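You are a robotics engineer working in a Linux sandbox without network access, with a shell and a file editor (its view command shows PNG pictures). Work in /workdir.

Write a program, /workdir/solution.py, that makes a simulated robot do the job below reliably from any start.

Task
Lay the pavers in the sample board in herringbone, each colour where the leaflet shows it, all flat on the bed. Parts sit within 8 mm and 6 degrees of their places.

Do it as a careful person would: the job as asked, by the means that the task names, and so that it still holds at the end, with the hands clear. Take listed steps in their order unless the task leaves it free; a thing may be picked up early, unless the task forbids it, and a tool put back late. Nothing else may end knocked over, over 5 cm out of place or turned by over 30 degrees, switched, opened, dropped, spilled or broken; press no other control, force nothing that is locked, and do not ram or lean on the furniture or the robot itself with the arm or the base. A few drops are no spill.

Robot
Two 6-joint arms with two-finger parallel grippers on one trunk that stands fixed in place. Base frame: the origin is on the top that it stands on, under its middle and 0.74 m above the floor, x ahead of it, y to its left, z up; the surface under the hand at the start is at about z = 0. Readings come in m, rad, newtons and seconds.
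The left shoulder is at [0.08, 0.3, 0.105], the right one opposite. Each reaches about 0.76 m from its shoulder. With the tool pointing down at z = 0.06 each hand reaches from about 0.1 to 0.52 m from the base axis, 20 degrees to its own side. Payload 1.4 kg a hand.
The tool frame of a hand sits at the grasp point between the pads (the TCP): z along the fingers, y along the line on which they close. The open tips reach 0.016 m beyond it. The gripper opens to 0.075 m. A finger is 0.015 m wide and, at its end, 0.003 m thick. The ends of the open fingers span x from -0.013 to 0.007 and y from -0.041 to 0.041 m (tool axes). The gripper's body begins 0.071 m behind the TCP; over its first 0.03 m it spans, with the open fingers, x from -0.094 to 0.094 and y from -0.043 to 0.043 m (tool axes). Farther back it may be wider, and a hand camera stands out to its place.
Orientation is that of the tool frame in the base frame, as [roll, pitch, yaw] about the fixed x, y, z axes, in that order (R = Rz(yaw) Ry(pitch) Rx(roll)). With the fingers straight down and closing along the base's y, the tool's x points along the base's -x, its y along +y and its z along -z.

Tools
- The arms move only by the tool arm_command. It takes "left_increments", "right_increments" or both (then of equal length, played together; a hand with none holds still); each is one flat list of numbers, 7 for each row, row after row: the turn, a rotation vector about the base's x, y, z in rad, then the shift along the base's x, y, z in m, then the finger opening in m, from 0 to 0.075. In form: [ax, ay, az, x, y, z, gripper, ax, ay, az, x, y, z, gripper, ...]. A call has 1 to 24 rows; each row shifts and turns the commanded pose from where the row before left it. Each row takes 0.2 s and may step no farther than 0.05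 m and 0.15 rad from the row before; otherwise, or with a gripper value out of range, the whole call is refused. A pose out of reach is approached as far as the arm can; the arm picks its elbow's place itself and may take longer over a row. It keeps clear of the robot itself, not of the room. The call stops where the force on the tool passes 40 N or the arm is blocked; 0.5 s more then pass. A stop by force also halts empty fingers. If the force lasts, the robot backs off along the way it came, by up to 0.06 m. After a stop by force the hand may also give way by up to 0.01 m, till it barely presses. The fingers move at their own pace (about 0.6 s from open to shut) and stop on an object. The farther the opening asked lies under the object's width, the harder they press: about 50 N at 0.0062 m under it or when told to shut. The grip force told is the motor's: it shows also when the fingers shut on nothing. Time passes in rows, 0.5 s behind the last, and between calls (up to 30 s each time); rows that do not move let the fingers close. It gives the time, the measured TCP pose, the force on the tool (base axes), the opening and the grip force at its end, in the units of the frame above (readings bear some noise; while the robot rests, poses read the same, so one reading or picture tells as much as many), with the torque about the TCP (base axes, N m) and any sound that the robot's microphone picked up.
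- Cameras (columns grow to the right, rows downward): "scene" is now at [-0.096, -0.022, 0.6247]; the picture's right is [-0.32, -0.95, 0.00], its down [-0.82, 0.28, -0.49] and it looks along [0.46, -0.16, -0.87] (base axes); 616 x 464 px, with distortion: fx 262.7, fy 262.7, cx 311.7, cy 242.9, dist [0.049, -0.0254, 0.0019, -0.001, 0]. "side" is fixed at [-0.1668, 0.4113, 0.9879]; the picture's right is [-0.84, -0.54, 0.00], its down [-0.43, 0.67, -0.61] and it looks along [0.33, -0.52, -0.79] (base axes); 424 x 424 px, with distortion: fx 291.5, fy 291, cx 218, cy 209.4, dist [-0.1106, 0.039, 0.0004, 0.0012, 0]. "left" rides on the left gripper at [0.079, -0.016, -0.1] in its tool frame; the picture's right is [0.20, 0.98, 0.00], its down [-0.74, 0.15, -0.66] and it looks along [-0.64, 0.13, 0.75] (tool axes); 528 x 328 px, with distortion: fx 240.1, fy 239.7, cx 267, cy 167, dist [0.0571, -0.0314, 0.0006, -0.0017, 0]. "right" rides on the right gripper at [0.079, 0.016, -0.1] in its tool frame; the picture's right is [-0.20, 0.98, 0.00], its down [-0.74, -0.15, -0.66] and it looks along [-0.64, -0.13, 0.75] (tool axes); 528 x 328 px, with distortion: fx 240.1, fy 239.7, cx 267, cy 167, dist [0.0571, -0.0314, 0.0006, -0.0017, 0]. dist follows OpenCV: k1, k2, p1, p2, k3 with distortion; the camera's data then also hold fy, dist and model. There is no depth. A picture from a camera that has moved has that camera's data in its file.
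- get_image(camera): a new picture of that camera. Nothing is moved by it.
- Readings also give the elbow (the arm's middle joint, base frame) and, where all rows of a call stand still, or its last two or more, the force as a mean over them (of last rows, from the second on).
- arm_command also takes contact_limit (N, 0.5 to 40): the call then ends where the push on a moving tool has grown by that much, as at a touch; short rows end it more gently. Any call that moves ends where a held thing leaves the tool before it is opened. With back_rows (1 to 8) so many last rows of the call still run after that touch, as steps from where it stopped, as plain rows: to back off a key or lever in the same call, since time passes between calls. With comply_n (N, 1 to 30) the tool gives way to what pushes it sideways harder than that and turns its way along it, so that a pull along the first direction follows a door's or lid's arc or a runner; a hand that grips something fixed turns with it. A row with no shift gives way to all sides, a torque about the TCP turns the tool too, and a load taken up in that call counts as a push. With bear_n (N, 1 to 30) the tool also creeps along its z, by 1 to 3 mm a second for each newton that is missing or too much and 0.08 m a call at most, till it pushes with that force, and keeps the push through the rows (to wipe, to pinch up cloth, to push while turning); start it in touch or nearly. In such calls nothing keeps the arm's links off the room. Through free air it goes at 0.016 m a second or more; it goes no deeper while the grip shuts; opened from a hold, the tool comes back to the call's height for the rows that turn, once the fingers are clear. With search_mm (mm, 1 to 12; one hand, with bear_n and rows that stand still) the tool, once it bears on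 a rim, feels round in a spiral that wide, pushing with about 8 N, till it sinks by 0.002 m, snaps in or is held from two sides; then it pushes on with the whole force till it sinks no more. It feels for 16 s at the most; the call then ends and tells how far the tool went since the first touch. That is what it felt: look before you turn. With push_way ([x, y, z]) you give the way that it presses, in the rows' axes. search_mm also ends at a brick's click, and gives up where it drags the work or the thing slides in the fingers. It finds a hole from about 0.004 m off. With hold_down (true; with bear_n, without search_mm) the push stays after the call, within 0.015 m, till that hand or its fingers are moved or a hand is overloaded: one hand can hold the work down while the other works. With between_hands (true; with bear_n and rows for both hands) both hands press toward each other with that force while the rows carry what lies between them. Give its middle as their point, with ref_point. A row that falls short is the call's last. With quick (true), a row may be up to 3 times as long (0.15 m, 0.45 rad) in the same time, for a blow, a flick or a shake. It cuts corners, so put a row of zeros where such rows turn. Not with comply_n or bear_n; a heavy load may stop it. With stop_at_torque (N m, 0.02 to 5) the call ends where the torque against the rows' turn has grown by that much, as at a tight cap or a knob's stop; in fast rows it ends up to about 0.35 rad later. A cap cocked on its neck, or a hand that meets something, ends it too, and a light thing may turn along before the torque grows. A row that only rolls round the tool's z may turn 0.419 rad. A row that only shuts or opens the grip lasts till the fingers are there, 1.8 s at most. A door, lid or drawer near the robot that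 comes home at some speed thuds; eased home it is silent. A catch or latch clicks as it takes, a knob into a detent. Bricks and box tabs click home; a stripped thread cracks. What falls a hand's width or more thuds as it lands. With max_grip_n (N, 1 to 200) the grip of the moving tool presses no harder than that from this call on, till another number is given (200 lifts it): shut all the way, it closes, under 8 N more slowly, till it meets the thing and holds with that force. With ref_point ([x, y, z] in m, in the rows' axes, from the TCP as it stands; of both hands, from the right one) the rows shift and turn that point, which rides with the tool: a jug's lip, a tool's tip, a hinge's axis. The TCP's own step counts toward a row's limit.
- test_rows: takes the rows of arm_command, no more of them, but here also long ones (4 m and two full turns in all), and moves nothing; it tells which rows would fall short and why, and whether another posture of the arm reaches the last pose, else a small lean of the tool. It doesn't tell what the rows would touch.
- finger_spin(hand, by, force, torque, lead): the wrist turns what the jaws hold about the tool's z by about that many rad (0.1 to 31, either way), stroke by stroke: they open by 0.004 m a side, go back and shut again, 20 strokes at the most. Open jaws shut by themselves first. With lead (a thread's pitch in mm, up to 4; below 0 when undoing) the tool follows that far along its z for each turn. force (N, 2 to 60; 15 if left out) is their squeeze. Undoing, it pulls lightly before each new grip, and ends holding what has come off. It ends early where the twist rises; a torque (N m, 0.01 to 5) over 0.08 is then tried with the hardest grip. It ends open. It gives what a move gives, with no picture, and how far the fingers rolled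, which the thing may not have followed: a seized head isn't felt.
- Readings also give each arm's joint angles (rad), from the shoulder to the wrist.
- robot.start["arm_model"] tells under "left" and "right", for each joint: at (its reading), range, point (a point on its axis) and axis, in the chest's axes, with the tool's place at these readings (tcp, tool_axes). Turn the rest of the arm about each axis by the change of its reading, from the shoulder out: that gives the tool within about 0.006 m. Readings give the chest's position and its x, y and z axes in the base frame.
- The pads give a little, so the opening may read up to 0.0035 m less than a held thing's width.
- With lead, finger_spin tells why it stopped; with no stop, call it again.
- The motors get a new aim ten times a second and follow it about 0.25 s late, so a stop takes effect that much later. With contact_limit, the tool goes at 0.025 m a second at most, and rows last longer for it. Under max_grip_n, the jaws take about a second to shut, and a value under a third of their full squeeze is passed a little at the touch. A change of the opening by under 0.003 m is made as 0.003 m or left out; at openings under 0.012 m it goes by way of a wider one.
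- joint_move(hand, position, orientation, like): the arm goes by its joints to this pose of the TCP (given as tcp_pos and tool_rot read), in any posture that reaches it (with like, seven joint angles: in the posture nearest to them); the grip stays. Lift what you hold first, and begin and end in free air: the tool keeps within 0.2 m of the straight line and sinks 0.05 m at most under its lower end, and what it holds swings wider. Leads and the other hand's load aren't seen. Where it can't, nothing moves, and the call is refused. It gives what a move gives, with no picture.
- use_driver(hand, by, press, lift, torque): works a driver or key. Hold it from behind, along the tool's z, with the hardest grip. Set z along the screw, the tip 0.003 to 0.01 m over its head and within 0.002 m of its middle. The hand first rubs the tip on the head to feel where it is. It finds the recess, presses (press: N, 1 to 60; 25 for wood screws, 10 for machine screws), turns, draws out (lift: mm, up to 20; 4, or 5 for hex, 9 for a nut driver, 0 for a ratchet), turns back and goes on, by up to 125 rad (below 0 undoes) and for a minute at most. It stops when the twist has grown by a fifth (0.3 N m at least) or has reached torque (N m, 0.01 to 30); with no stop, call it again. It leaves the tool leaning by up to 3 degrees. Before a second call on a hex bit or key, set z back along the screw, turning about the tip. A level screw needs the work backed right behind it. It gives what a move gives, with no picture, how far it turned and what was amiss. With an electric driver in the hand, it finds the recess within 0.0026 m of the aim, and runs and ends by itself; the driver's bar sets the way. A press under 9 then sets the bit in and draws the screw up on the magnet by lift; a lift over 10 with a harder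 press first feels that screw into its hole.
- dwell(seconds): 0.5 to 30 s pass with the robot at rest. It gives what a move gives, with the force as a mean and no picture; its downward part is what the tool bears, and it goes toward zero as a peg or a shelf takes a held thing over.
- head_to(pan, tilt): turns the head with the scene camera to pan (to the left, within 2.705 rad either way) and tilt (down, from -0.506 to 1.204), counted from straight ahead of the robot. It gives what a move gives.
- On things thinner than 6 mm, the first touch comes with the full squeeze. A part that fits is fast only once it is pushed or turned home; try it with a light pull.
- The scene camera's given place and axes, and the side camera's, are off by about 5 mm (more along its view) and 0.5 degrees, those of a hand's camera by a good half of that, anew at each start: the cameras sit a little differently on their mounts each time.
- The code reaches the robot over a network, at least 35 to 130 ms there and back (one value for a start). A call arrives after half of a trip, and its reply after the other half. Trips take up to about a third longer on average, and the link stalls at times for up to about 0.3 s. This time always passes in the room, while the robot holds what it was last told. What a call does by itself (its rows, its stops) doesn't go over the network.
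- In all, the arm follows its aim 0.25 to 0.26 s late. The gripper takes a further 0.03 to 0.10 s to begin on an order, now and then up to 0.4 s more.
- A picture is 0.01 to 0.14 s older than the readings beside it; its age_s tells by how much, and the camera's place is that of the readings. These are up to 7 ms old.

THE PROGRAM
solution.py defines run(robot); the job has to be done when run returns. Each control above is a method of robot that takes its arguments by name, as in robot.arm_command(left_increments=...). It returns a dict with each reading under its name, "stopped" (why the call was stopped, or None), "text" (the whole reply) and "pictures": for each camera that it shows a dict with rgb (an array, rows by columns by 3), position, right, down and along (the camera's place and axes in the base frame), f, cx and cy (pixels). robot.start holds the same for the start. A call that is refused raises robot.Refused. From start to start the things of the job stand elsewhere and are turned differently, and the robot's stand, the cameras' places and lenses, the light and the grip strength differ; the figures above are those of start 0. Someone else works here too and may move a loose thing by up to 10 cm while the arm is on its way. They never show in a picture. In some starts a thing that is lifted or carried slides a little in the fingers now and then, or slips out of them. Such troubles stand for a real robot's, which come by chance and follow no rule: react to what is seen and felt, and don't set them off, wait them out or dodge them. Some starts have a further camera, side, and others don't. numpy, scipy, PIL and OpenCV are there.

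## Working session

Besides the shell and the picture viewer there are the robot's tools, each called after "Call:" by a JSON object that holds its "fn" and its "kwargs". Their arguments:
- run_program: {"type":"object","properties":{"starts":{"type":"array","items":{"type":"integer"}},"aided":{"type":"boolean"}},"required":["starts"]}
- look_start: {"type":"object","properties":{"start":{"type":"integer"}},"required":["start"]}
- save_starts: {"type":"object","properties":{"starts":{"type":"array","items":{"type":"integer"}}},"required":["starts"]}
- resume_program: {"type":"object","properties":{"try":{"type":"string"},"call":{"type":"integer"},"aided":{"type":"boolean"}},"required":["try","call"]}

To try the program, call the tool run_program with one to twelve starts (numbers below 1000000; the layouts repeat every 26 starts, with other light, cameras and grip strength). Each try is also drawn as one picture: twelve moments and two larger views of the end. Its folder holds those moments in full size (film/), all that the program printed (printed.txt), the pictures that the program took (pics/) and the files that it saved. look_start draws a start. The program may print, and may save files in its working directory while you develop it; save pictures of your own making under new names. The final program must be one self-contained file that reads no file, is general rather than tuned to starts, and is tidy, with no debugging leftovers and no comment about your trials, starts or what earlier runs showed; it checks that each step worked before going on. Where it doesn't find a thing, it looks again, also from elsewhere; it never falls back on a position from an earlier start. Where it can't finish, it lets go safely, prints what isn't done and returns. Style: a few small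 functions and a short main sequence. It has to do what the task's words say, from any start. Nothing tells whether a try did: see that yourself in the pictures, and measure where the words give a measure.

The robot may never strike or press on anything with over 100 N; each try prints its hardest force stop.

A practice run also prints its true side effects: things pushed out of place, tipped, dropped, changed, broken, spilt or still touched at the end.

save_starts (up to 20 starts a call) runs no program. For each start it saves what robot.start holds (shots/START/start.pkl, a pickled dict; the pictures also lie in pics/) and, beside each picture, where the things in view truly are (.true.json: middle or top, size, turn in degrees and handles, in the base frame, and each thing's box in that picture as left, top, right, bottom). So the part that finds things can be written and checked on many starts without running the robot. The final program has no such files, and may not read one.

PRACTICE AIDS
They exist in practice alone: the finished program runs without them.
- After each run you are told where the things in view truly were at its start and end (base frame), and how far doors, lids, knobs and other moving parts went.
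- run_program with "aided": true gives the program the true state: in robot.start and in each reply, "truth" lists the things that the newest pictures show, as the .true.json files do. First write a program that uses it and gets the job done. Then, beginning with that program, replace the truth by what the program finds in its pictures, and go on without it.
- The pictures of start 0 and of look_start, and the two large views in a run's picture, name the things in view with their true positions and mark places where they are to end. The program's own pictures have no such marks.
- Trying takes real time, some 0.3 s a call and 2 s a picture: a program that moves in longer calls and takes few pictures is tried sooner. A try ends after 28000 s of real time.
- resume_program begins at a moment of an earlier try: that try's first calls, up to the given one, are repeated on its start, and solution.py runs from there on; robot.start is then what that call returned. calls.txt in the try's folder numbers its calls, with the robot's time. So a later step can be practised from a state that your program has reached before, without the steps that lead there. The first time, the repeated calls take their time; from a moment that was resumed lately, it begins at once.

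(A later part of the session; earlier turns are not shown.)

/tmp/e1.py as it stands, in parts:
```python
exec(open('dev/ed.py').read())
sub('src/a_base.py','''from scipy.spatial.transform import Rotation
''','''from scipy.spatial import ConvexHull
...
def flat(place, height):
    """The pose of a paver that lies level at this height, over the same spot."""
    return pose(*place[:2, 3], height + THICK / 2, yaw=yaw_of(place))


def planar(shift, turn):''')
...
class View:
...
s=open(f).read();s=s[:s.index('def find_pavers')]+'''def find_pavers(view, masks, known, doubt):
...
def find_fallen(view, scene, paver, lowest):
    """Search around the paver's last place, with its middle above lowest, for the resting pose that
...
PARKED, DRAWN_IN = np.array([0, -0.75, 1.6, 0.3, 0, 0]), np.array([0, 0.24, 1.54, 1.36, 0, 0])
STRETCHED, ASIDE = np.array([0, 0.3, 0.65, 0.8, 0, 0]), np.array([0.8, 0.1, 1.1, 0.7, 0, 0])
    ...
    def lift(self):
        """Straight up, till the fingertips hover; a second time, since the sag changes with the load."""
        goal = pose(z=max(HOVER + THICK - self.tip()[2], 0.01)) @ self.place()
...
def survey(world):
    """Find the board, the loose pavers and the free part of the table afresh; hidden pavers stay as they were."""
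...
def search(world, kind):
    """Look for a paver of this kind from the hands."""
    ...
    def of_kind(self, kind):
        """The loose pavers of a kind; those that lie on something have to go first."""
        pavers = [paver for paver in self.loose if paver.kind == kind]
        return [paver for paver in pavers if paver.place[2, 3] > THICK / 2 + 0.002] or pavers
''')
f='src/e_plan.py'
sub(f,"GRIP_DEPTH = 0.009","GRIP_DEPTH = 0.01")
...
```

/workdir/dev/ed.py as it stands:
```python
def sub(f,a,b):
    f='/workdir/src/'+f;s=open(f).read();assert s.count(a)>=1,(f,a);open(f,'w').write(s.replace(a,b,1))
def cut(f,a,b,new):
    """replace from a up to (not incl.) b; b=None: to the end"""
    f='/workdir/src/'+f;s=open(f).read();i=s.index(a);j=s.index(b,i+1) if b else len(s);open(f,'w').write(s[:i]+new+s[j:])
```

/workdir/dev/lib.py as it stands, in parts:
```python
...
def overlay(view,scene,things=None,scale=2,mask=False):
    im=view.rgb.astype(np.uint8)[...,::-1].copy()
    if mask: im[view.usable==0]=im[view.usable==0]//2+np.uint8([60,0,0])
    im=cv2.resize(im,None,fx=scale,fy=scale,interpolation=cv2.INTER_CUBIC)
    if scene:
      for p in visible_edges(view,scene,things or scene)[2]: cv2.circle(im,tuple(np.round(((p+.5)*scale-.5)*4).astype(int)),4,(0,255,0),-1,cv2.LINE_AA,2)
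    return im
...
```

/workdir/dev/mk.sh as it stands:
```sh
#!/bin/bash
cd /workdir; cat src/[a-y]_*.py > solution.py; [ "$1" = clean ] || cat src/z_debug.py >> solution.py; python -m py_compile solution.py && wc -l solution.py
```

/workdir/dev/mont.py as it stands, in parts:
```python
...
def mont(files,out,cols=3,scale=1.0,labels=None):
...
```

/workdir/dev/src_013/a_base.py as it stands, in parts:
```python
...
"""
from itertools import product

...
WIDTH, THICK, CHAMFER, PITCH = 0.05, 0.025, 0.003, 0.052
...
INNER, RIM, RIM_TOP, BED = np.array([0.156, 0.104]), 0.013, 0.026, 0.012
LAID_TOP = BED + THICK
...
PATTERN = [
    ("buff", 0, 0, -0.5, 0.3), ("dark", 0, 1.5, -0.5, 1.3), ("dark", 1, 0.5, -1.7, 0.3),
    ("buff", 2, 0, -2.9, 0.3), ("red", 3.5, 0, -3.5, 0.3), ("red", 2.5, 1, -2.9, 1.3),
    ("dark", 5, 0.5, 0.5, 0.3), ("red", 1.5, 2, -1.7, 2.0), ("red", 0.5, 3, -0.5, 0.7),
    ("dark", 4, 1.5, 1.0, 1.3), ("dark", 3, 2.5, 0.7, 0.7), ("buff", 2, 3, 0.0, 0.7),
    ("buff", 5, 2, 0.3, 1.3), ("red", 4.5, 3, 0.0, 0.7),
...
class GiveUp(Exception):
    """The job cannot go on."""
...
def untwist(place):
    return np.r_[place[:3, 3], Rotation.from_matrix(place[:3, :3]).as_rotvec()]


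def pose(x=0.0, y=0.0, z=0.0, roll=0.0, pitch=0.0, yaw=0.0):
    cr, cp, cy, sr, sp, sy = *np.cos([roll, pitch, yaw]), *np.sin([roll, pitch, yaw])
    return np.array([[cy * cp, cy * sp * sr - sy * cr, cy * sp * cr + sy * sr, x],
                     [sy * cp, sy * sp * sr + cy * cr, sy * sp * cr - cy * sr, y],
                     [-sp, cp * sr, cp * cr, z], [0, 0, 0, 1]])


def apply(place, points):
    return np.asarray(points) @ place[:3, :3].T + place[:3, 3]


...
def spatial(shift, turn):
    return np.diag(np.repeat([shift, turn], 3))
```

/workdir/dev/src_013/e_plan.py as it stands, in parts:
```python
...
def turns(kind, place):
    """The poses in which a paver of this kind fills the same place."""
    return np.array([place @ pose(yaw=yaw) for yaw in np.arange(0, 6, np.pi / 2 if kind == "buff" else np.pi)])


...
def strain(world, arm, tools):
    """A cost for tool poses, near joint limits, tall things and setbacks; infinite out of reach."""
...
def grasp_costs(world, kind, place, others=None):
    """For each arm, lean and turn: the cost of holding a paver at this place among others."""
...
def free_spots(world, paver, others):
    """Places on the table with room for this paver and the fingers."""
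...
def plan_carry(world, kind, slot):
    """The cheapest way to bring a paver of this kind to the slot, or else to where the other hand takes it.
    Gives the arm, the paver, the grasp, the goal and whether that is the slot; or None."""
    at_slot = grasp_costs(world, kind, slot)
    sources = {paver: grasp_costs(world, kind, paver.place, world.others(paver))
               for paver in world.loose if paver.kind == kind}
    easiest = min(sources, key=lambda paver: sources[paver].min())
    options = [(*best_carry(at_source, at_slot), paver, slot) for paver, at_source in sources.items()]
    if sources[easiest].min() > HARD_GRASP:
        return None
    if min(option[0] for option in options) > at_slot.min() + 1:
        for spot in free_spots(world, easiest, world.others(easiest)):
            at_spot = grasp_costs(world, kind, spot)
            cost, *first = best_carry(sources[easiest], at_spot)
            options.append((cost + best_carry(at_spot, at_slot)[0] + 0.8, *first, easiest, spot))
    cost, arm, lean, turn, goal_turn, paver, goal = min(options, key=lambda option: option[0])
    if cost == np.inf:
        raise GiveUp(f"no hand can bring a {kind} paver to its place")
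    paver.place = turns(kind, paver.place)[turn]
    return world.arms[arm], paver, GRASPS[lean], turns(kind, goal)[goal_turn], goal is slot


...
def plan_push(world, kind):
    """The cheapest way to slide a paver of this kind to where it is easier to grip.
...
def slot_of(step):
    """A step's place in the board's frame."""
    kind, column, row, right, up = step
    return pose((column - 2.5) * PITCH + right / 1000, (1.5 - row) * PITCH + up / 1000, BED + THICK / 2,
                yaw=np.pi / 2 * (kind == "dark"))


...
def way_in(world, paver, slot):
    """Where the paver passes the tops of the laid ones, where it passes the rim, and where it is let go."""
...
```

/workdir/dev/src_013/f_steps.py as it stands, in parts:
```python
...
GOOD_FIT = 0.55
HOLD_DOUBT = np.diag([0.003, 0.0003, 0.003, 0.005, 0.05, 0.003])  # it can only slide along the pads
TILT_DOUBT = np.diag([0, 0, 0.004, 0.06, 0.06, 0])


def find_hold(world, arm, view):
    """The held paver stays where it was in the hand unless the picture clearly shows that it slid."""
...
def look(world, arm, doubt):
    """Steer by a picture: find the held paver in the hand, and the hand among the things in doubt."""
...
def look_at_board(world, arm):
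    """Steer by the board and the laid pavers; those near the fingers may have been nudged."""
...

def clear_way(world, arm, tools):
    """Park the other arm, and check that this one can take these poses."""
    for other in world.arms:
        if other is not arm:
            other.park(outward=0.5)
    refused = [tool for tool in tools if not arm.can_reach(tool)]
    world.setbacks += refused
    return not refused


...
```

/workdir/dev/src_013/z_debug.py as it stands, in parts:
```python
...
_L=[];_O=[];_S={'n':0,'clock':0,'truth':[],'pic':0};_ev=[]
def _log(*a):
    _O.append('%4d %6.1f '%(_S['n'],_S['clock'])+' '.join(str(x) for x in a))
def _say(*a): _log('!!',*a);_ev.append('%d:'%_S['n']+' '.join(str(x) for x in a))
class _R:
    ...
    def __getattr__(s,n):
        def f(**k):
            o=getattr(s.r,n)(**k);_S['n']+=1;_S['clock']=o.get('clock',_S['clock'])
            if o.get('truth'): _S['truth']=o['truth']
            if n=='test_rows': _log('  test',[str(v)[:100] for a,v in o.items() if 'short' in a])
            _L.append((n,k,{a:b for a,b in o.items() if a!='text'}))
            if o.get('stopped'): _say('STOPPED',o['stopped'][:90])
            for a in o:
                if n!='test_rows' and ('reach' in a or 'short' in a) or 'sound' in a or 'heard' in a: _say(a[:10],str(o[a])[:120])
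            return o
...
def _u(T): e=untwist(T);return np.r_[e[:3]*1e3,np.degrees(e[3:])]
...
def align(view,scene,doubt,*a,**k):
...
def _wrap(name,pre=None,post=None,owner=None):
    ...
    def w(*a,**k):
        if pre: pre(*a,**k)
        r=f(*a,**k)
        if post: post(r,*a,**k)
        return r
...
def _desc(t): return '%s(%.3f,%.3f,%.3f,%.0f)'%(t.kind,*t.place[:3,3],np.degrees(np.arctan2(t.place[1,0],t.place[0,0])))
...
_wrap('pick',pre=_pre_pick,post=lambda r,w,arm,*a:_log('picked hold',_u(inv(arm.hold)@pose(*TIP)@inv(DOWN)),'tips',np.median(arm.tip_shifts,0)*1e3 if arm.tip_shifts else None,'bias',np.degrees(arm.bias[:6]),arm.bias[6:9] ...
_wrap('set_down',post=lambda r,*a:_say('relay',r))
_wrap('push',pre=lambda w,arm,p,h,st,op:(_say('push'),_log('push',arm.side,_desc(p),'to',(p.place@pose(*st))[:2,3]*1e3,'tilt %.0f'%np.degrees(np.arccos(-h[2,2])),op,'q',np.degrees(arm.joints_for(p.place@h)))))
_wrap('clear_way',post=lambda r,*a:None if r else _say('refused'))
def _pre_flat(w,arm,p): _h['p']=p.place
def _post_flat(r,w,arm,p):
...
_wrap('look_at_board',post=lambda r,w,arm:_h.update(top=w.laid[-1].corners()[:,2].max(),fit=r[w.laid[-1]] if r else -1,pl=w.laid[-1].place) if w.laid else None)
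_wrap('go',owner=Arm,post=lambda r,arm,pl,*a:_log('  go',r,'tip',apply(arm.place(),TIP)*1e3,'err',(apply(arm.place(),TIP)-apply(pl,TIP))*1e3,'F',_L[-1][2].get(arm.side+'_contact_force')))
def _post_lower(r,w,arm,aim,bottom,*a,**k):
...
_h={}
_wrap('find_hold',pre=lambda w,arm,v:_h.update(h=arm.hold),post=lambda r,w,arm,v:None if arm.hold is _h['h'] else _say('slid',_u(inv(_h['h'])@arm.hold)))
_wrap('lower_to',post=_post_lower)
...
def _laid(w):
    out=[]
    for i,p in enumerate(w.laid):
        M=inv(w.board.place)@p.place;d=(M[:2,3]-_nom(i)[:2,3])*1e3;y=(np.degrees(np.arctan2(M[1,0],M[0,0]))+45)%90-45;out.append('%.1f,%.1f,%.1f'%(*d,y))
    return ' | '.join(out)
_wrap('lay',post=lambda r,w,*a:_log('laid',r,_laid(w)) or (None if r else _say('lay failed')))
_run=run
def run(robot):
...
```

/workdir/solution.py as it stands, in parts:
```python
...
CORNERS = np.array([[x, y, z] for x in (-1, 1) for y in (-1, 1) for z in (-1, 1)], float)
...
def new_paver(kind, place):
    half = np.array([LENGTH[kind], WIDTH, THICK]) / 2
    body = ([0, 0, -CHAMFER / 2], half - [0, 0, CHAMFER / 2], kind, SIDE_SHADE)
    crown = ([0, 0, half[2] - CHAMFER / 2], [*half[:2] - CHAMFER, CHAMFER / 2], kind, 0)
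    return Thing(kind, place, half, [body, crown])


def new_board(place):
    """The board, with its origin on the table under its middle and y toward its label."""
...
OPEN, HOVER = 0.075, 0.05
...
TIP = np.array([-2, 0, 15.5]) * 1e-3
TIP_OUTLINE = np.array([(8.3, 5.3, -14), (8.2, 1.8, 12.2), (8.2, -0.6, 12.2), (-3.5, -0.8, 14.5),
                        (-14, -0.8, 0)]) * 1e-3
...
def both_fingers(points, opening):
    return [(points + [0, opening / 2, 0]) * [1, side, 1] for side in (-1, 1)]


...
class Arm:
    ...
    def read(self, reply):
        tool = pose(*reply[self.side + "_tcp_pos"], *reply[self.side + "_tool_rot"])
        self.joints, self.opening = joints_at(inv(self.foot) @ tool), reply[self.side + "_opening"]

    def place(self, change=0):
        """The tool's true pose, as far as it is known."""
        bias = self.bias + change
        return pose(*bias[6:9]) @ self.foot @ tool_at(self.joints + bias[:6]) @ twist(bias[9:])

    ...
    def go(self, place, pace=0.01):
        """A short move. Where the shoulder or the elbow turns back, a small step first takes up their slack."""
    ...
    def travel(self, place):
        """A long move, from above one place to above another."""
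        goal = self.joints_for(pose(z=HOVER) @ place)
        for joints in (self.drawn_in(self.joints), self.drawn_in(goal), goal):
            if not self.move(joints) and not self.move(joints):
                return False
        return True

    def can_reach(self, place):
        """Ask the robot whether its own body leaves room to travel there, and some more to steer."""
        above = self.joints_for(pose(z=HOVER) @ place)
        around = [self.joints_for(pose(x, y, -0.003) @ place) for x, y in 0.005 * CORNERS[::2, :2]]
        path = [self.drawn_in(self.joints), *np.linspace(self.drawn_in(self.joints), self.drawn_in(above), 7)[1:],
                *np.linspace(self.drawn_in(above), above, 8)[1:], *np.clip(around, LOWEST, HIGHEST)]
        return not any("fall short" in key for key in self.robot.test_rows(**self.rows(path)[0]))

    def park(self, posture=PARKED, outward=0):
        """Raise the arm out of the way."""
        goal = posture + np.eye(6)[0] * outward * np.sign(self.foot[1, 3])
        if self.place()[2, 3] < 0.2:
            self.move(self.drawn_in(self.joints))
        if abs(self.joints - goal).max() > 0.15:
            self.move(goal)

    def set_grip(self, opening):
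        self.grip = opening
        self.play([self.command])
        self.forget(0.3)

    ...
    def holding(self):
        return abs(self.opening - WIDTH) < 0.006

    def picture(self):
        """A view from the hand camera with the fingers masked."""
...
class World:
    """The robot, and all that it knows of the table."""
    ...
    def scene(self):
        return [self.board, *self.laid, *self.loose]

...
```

```bash
cd /workdir && sed -i "s#f='/workdir/src/'+f;#f='/workdir/src/'+f.split('/')[-1];#" dev/ed.py && python /tmp/e1.py && cat > /tmp/e2.py <<'E'
exec(open('dev/ed.py').read())
f='f_steps.py'
sub(f,"TILT_DOUBT = np.diag([0, 0, 0.004, 0.06, 0.06, 0])\n","")
cut(f,'def clear_way(',None,'''def look_for(world, arm, paver, lowest=0):
    """Search for a paver near where it was, from above and then from farther back. False if it is not seen."""
    last = paver.place
    arm.lift()
    arm.set_grip(OPEN)
    for least in (lowest, lowest, 0):
        look_at_board(world, arm)
        if find_fallen(arm.picture(), world.scene(), paver, least) > GOOD_FIT:
            return True
        paver.place = last
        arm.go(pose(*0.035 * arm.place()[:2, 0], 0.01) @ arm.place())
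    return False


def clear_way(world, arm, tools):
    """Move the other arm aside, and check that this one can take these poses."""
    for other in world.arms:
        if other is not arm:
            other.park(ASIDE)
    refused = [tool for tool in tools if not arm.can_reach(tool)]
    world.setbacks += refused
    return not refused


def reach_down(world, arm, paver, grasp, stages):
    """Bring the tool to a pose in the paver's frame, steering by the paver. False if that fails."""
    going = arm.travel(paver.place @ grasp) and look(world, arm, {paver: planar(0.01, 0.06)})
    for rise, near in stages:
        for _ in range(4):
            going = (going and arm.go(pose(z=rise) @ paver.place @ grasp, 0.008)
                     and look(world, arm, {paver: planar(0.001, 0.02)}))
            error = untwist(inv(paver.place) @ pose(z=-rise) @ arm.place() @ pose(*TIP) @ inv(grasp @ pose(*TIP)))
            if (abs(error) < [0.003, 0.004, near, 0.04, 0.04, 0.06]).all():
                break
    if not going:
        world.setbacks.append(paver.place @ grasp)
    return bool(going)


def push(world, arm, paver, hook, stroke, opening):
    """Set the fingertips down behind the paver and slide it along the table."""
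    arm.picture()
    arm.grip = opening
    if reach_down(world, arm, paver, hook, [(0.025, 0.004)]):
        first = paver.place
        for share in [0, *np.linspace(0, 1, int(norm(stroke) / 0.025) + 2)]:
            if not arm.go(first @ pose(*share * stroke) @ hook, 0.007):
                break
            paver.place = first @ pose(*stroke * max(share - 0.015 / norm(stroke), 0))
        world.setbacks.append(first @ hook)


def pick(world, arm, paver, grasp):
    """Grip the paver by its top edge and lift it. False if it is not there."""
    arm.grip = OPEN
    if not reach_down(world, arm, paver, grasp, [(0.02, 0.005), (0, 0.0015)]):
        return False
    arm.set_grip(0)
    if not arm.holding():
        world.setbacks.append(paver.place @ grasp)
        arm.set_grip(OPEN)
        return False
    along, _, depth, _, pitch, _ = untwist(inv(grasp) @ inv(paver.place) @ arm.place())
    arm.held, arm.hold = paver, inv(grasp @ pose(along, 0, depth, pitch=pitch))
    world.loose.remove(paver)
    arm.lift()
    view = arm.picture()
    paver.place = view.place @ arm.hold
    align(view, world.scene() + [paver], {paver: HOLD_DOUBT + spatial(0.001, 0.01)}, (20, 4, 4))
    arm.hold = inv(view.place) @ paver.place
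    return True


def release(arm):
    """Let go of the paver and lift the hand clear."""
    arm.held = None
    arm.set_grip(WIDTH + 0.007)
    arm.lift()
    arm.set_grip(OPEN)


def set_down(world, arm, spot):
    """Put the held paver on the table. False if it is not seen to lie there."""
    paver, tool = arm.held, spot @ inv(arm.hold)
    arm.travel(tool)
    find_hold(world, arm, arm.picture())
    for rise in (0.02, 0.005):
        arm.go(pose(z=rise) @ spot @ inv(arm.hold), 0.006)
    paver.place = flat(arm.place() @ arm.hold, 0)
    world.loose.append(paver)
    release(arm)
    return bool(look(world, arm, {paver: planar(0.003, 0.04)}))


def put_aside(world, arm):
    """Put the held paver on the free spot that is easiest to reach."""
    arm.lift()
    spots = free_spots(world, arm.held, world.scene())
    spots = np.vstack([spots, spots @ pose(yaw=np.pi)])
    return set_down(world, arm, spots[strain(world, arm, spots @ inv(arm.hold)).argmin()])


def bottom(paver):
    return paver.corners()[:, 2].min()


def miss(paver, goal):
    """How far the paver's lower corners are from those of the goal, seen from above."""
    corners = CORNERS[::2] * paver.half
    return min(abs(apply(paver.place, corners) - apply(turn, corners))[:, :2].max()
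               for turn in turns(paver.kind, goal))


def lower_to(world, arm, aim, height):
    """Move the held paver over the aim, with its bottom at this height, and look where it got to."""
    arm.go(flat(aim, height) @ inv(arm.hold), 0.002)
    return look_at_board(world, arm)


def insert(world, arm, slot):
    """One try at lowering the held paver into its slot. True once it is in.
    It is steered to its aim just above the laid pavers, above the rim, and as deep as the fingers allow."""
    paver = arm.held
    for stage, (gate, patience) in enumerate(((LAID_TOP + 0.004, 4), (RIM_TOP + 0.003, 3), (BED + 0.002, 2))):
        while patience:
            tips = apply(inv(arm.hold), both_fingers(TIP, WIDTH))[..., 2].min() + THICK / 2
            aim, was = way_in(world, paver, slot)[stage], bottom(paver)
            floor = max(gate, LAID_TOP - tips) if stage else gate
            if was < floor + 0.002 and miss(paver, aim) < 0.0012:
                break
            height = max(floor, was - 0.006) if stage else max(floor, (was + floor) / 2 - 0.003)
            if not lower_to(world, arm, aim, min(height, was + 0.003 * (stage == 0))):
                return False
            patience -= bottom(paver) > was - 0.001
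        if bottom(paver) > floor + 0.003:
            return False
    return True


def lay(world, arm, slot):
    """Lower the held paver into the slot, given in the board's frame, and let go. False if it is still held."""
    tool = world.board.place @ slot @ inv(arm.hold)
    if arm.travel(tool):
        for _ in range(3):
            if look_at_board(world, arm) and insert(world, arm, slot):
                release(arm)
                return True
            arm.lift()
    world.setbacks.append(tool)
    return False


def feel_to(world, arm, point):
    """Shift the fingertips to a point over the board, and look where they got to."""
    arm.go(pose(*point - arm.tip()) @ arm.place(), 0.004)
    look_at_board(world, arm)


def tamp(world, arm, paver):
    """Press on the paver's top. True if the fingertips get as low as on a paver that lies on the bed."""
    arm.set_grip(0.03)
    feel_to(world, arm, [*paver.place[:2, 3], LAID_TOP - 0.004])
    felt = arm.tip()[2]
    arm.lift()
    return felt < LAID_TOP + 0.0035


def seated(world, arm, paver, slot):
    """Look at the paver and press on it; if it lies in the slot and on the bed, it counts as laid."""
    paver.place, paver.doubt = flat(paver.place, BED), planar(0.0015, 0.02)
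    world.laid.append(paver)
    fits = look_at_board(world, arm)
    if fits and fits[paver] > 0.4 and miss(paver, world.board.place @ slot) < 0.007 and tamp(world, arm, paver):
        return True
    world.laid.remove(paver)
    return False


def nudge(world, arm, paver, goal):
    """With the fingers shut, push the paver toward the goal at the side that stands out or up the most."""
    corners, sides = paver.corners()[::2], []
    for axis, sign in product((0, 1), (-1, 1)):
        way = sign * goal[:3, axis]
        out = (corners - goal[:3, 3]) @ way - paver.half[axis]
        ends = np.argsort(out)[2:]
        sides.append((out.max() + corners[ends, 2].mean(), way, corners[ends], out[ends]))
    _, way, edge, out = max(sides, key=lambda side: side[0])
    share = min(0.5 + (out[1] - out[0]) / 0.016, 0.85)
    reach = -(np.vstack(both_fingers(TIP_OUTLINE[1:4], 0)) - TIP) @ arm.place()[:3, :3].T @ way
    first = np.average(edge, 0, [1 - share, share]) + way * (reach.max() + 0.006)
    last = first - way * (0.006 + np.average(out, 0, [1 - share, share]) + 0.007 * (edge[:, 2].mean() > BED + 0.004))
    trail = np.linspace(first, last, 4)[:, None] + 0.008 * CORNERS[::2]
    first[2] = last[2] = max(ground(world.scene(), trail.reshape(-1, 3)).max(), RIM_TOP) + 0.004
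    arm.set_grip(0)
    for point in ([*first[:2], max(paver.corners()[:, 2]) + 0.008], first, first, last, last):
        feel_to(world, arm, point)
    paver.place = pose(*-way * max(out.mean(), 0)) @ paver.place


def recover(world, arm, paver, slot):
    """Find a paver that was pushed, fell or did not sink in. Near its slot it is worked in,
    elsewhere it is left to be picked. False if it is not seen."""
    goal, lowest = world.board.place @ slot, 0
    world.loose = [other for other in world.loose if other is not paver]
    for attempt in range(8):
        if not look_for(world, arm, paver, lowest):
            return False
        lowest = BED + THICK / 2 + 0.003
        if paver.place[2, 3] < lowest and miss(paver, goal) < 0.003 + 0.0005 * attempt:
            if seated(world, arm, paver, slot):
                return True
        elif miss(paver, goal) > 0.04 or grasp_costs(world, paver.kind, paver.place, world.scene()).min() < 1:
            world.loose.append(paver)
            return True
        else:
            nudge(world, arm, paver, goal)
            lowest = 0
    raise GiveUp(f"a {paver.kind} paver does not sink into its place")


def carry(world, arm, paver, grasp, goal, slot):
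    """Bring the paver to the goal, which is the slot or on the table. False if it has to be looked for."""
    try:
        if not pick(world, arm, paver, grasp):
            return False
        if goal[2, 3] < BED + THICK / 4:
            return set_down(world, arm, goal)
        if lay(world, arm, inv(world.board.place) @ goal):
            return seated(world, arm, paver, slot)
        put_aside(world, arm)
        survey(world)
        return True
    except Slipped:
        arm.held, paver.place = None, arm.place() @ arm.hold
        return False


def advance(world, kind, slot):
    """One action toward filling the slot: a carry, or a push that makes one possible."""
    plan = plan_carry(world, kind, world.board.place @ slot)
    if plan:
        arm, paver, grasp, goal = plan
        if not clear_way(world, arm, [paver.place @ grasp, goal @ grasp]) or carry(world, *plan, slot):
            return
    else:
        arm, paver, hook, stroke, opening = plan_push(world, kind)
        if not clear_way(world, arm, [paver.place @ hook]):
            return
        push(world, arm, paver, hook, stroke, opening)
    if not recover(world, arm, paver, slot):
        survey(world)


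def find(world, kind):
    """If no loose paver of this kind is known, look again: from the head, then from the hands."""
    for _ in range(2):
        if not world.of_kind(kind):
            survey(world)
        if not world.of_kind(kind):
            search(world, kind)
    if not world.of_kind(kind):
        raise GiveUp(f"no {kind} paver is to be seen")


def fill(world, step):
    """Bring a paver of the step's colour into the step's slot."""
    kind, count = step[0], len(world.laid)
    for _ in range(25):
        find(world, kind)
        advance(world, kind, slot_of(step))
        if len(world.laid) > count:
            return
    raise GiveUp(f"no {kind} paver could be brought to its place")


def run(robot):
    world = World(robot)
    try:
        survey(world)
        for step in PATTERN:
            fill(world, step)
    except (GiveUp, robot.Refused) as reason:
        print(f"Not done: {reason}; {len(world.laid)} of {len(PATTERN)} pavers are laid.")
    for arm in world.arms:
        with suppress(Slipped):
            if arm.held:
                put_aside(world, arm)
        arm.held = None
        arm.park(PARKED)
''')
sub('a_base.py','from itertools import product','from contextlib import suppress\nfrom itertools import product')
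sub('e_plan.py','turns(kind, goal)[goal_turn], goal is slot','turns(kind, goal)[goal_turn]')
sub('e_plan.py','the grasp, the goal and whether that is the slot; or None.','the grasp and the goal; or None if no paver is easy to grip.')
f='z_debug.py'
cut(f,'def _pre_flat','_wrap(\'go\'','''def _true(p):
    try:
        T=_S['truth'];t=min([t for t in T if 'paver' in t['name']],key=lambda t:norm(np.subtract(t['centre'],p.place[:3,3])));return 'true(%.3f,%.3f,%.3f,%.0f,tilt %d)'%(*t['centre'],t['yaw'],t['tilt'])
    except Exception: return ''
_wrap('feel_to',post=lambda r,w,arm,pt:(_h.update(felt=arm.tip()[2],F=_L[-2][2].get(arm.side+'_contact_force')),_log('  feel',np.array(pt)*1e3,'at',arm.tip()*1e3,_h['F'])))
_wrap('tamp',post=lambda r,w,arm,p:(_log('tamp',r,'%.1f'%((_h['felt']-LAID_TOP)*1e3),_h['F'],_true(p)),None if r else _say('HIGH %.1f'%((_h['felt']-LAID_TOP)*1e3))))
_wrap('seated',post=lambda r,w,arm,p,s:(_log('laid',r,_laid(w),'miss %.1f'%(miss(p,w.board.place@s)*1e3)),None if r else _say('not seated')))
_wrap('find_fallen',post=lambda r,v,sc,p,lo:_log('fallen %.2f'%r,_desc(p),'tilt %.0f'%np.degrees(np.arccos(min(p.place[2,2],1))),_true(p),lo))
_wrap('recover',post=lambda r,*a:_say('recover',r))
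_wrap('nudge',pre=lambda *a:_say('nudge'))
_wrap('search',post=lambda r,w,k:_say('search',len(w.loose)))
''')
cut(f,"_wrap('lay',post","_run=run","_wrap('lay',post=lambda r,w,*a:None if r else _say('lay failed'))\n")
sub(f,"_wrap('set_down',post=lambda r,*a:_say('relay',r))","_wrap('set_down',post=lambda r,*a:_log('relay') if r else _say('relay',r))")
sub(f,"_say('STOPPED',o['stopped'][:90])","_say('STOP',o['stopped'].split(':',1)[-1][:60])")
sub(f,"else _say('slid',_u(inv(_h['h'])@arm.hold)))","else (_say if norm((inv(_h['h'])@arm.hold)[2,3])>.003 else _log)('slid',_u(inv(_h['h'])@arm.hold)[[2,4]]))")
sub(f,"lambda r,*a:None if r else _say('refused')","lambda r,*a:None if r else _log('refused')")
E
python /tmp/e2.py && dev/mk.sh && python -m pyflakes solution.py 2>/dev/null | head; cat > dev/x6.py <<'E'
exec(open('dev/lib.py').read())
# find_fallen on logged looks
ims=[];lab=[]
for d,n in [('24',644),('5',237),('7',529),('7',799),('0',860),('19',952)]:
    d='runs/013_start'+d;L=pickle.load(open(d+'/log.pkl','rb'));a=[a for a in pickle.load(open(d+'/align.pkl','rb')) if a['n']==n][-1]
    v=View(list(L[n][2]['pictures'].values())[0]);v.mount=a['mount'];v.place=a['after'];v.usable=np.unpackbits(a['usable'])[:v.usable.size].reshape(v.usable.shape)
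    sc=a['scene'];ld=[s for s in sc[1:] if s[2] is not None];scene=[new_board(sc[0][3])]+[new_paver(s[0],s[3]) for s in sc[1:] if s is not ld[-1]]
    for lo in (0,BED+THICK/2+.003):
        p=new_paver(ld[-1][0],pose(.02,-.015)@ld[-1][1]@pose(yaw=.2));t0=time.time();fit=find_fallen(v,scene,p,lo)
        print(d,n,lo,'fit %.2f'%fit,(p.place[:3,3]-ld[-1][1][:3,3])*1e3,'tilt %.0f'%np.degrees(np.arccos(min(p.place[2,2],1))),'%.1fs'%(time.time()-t0))
        ims.append(overlay(v,scene+[p],[p],1));lab.append('%d %.3f'%(n,lo))
mont(ims,'/tmp/a.png',4,.9,lab)
E
python dev/x6.py
```

```text
1376 solution.py
runs/013_start24 644 0 fit 0.78 [  2.4   0.3   6.3] tilt 14 3.6s
runs/013_start24 644 0.0275 fit 0.79 [  2.5   0.4   6.2] tilt 14 3.7s
runs/013_start5 237 0 fit 0.66 [  0.3  -0.1   0.0] tilt 0 4.0s
runs/013_start5 237 0.0275 fit 0.61 [ -1.9   1.2   6.2] tilt 10 4.0s
runs/013_start7 529 0 fit 0.68 [ -1.3  -1.3   5.8] tilt 14 3.7s
runs/013_start7 529 0.0275 fit 0.72 [ -0.8  -1.1   5.7] tilt 13 3.6s
runs/013_start7 799 0 fit 0.73 [  0.6   0.6   0.0] tilt 0 3.7s
runs/013_start7 799 0.0275 fit 0.60 [  0.3  -4.2   5.9] tilt 12 3.6s
runs/013_start0 860 0 fit 0.52 [ -0.0  -3.7   7.1] tilt 25 3.8s
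runs/013_start0 860 0.0275 fit 0.52 [ -0.5  -4.2   6.5] tilt 25 3.8s
runs/013_start19 952 0 fit 0.83 [ -1.6   1.0   0.0] tilt 0 3.7s
runs/013_start19 952 0.0275 fit 0.79 [ -2.4  -2.2   8.4] tilt 8 3.7s
```

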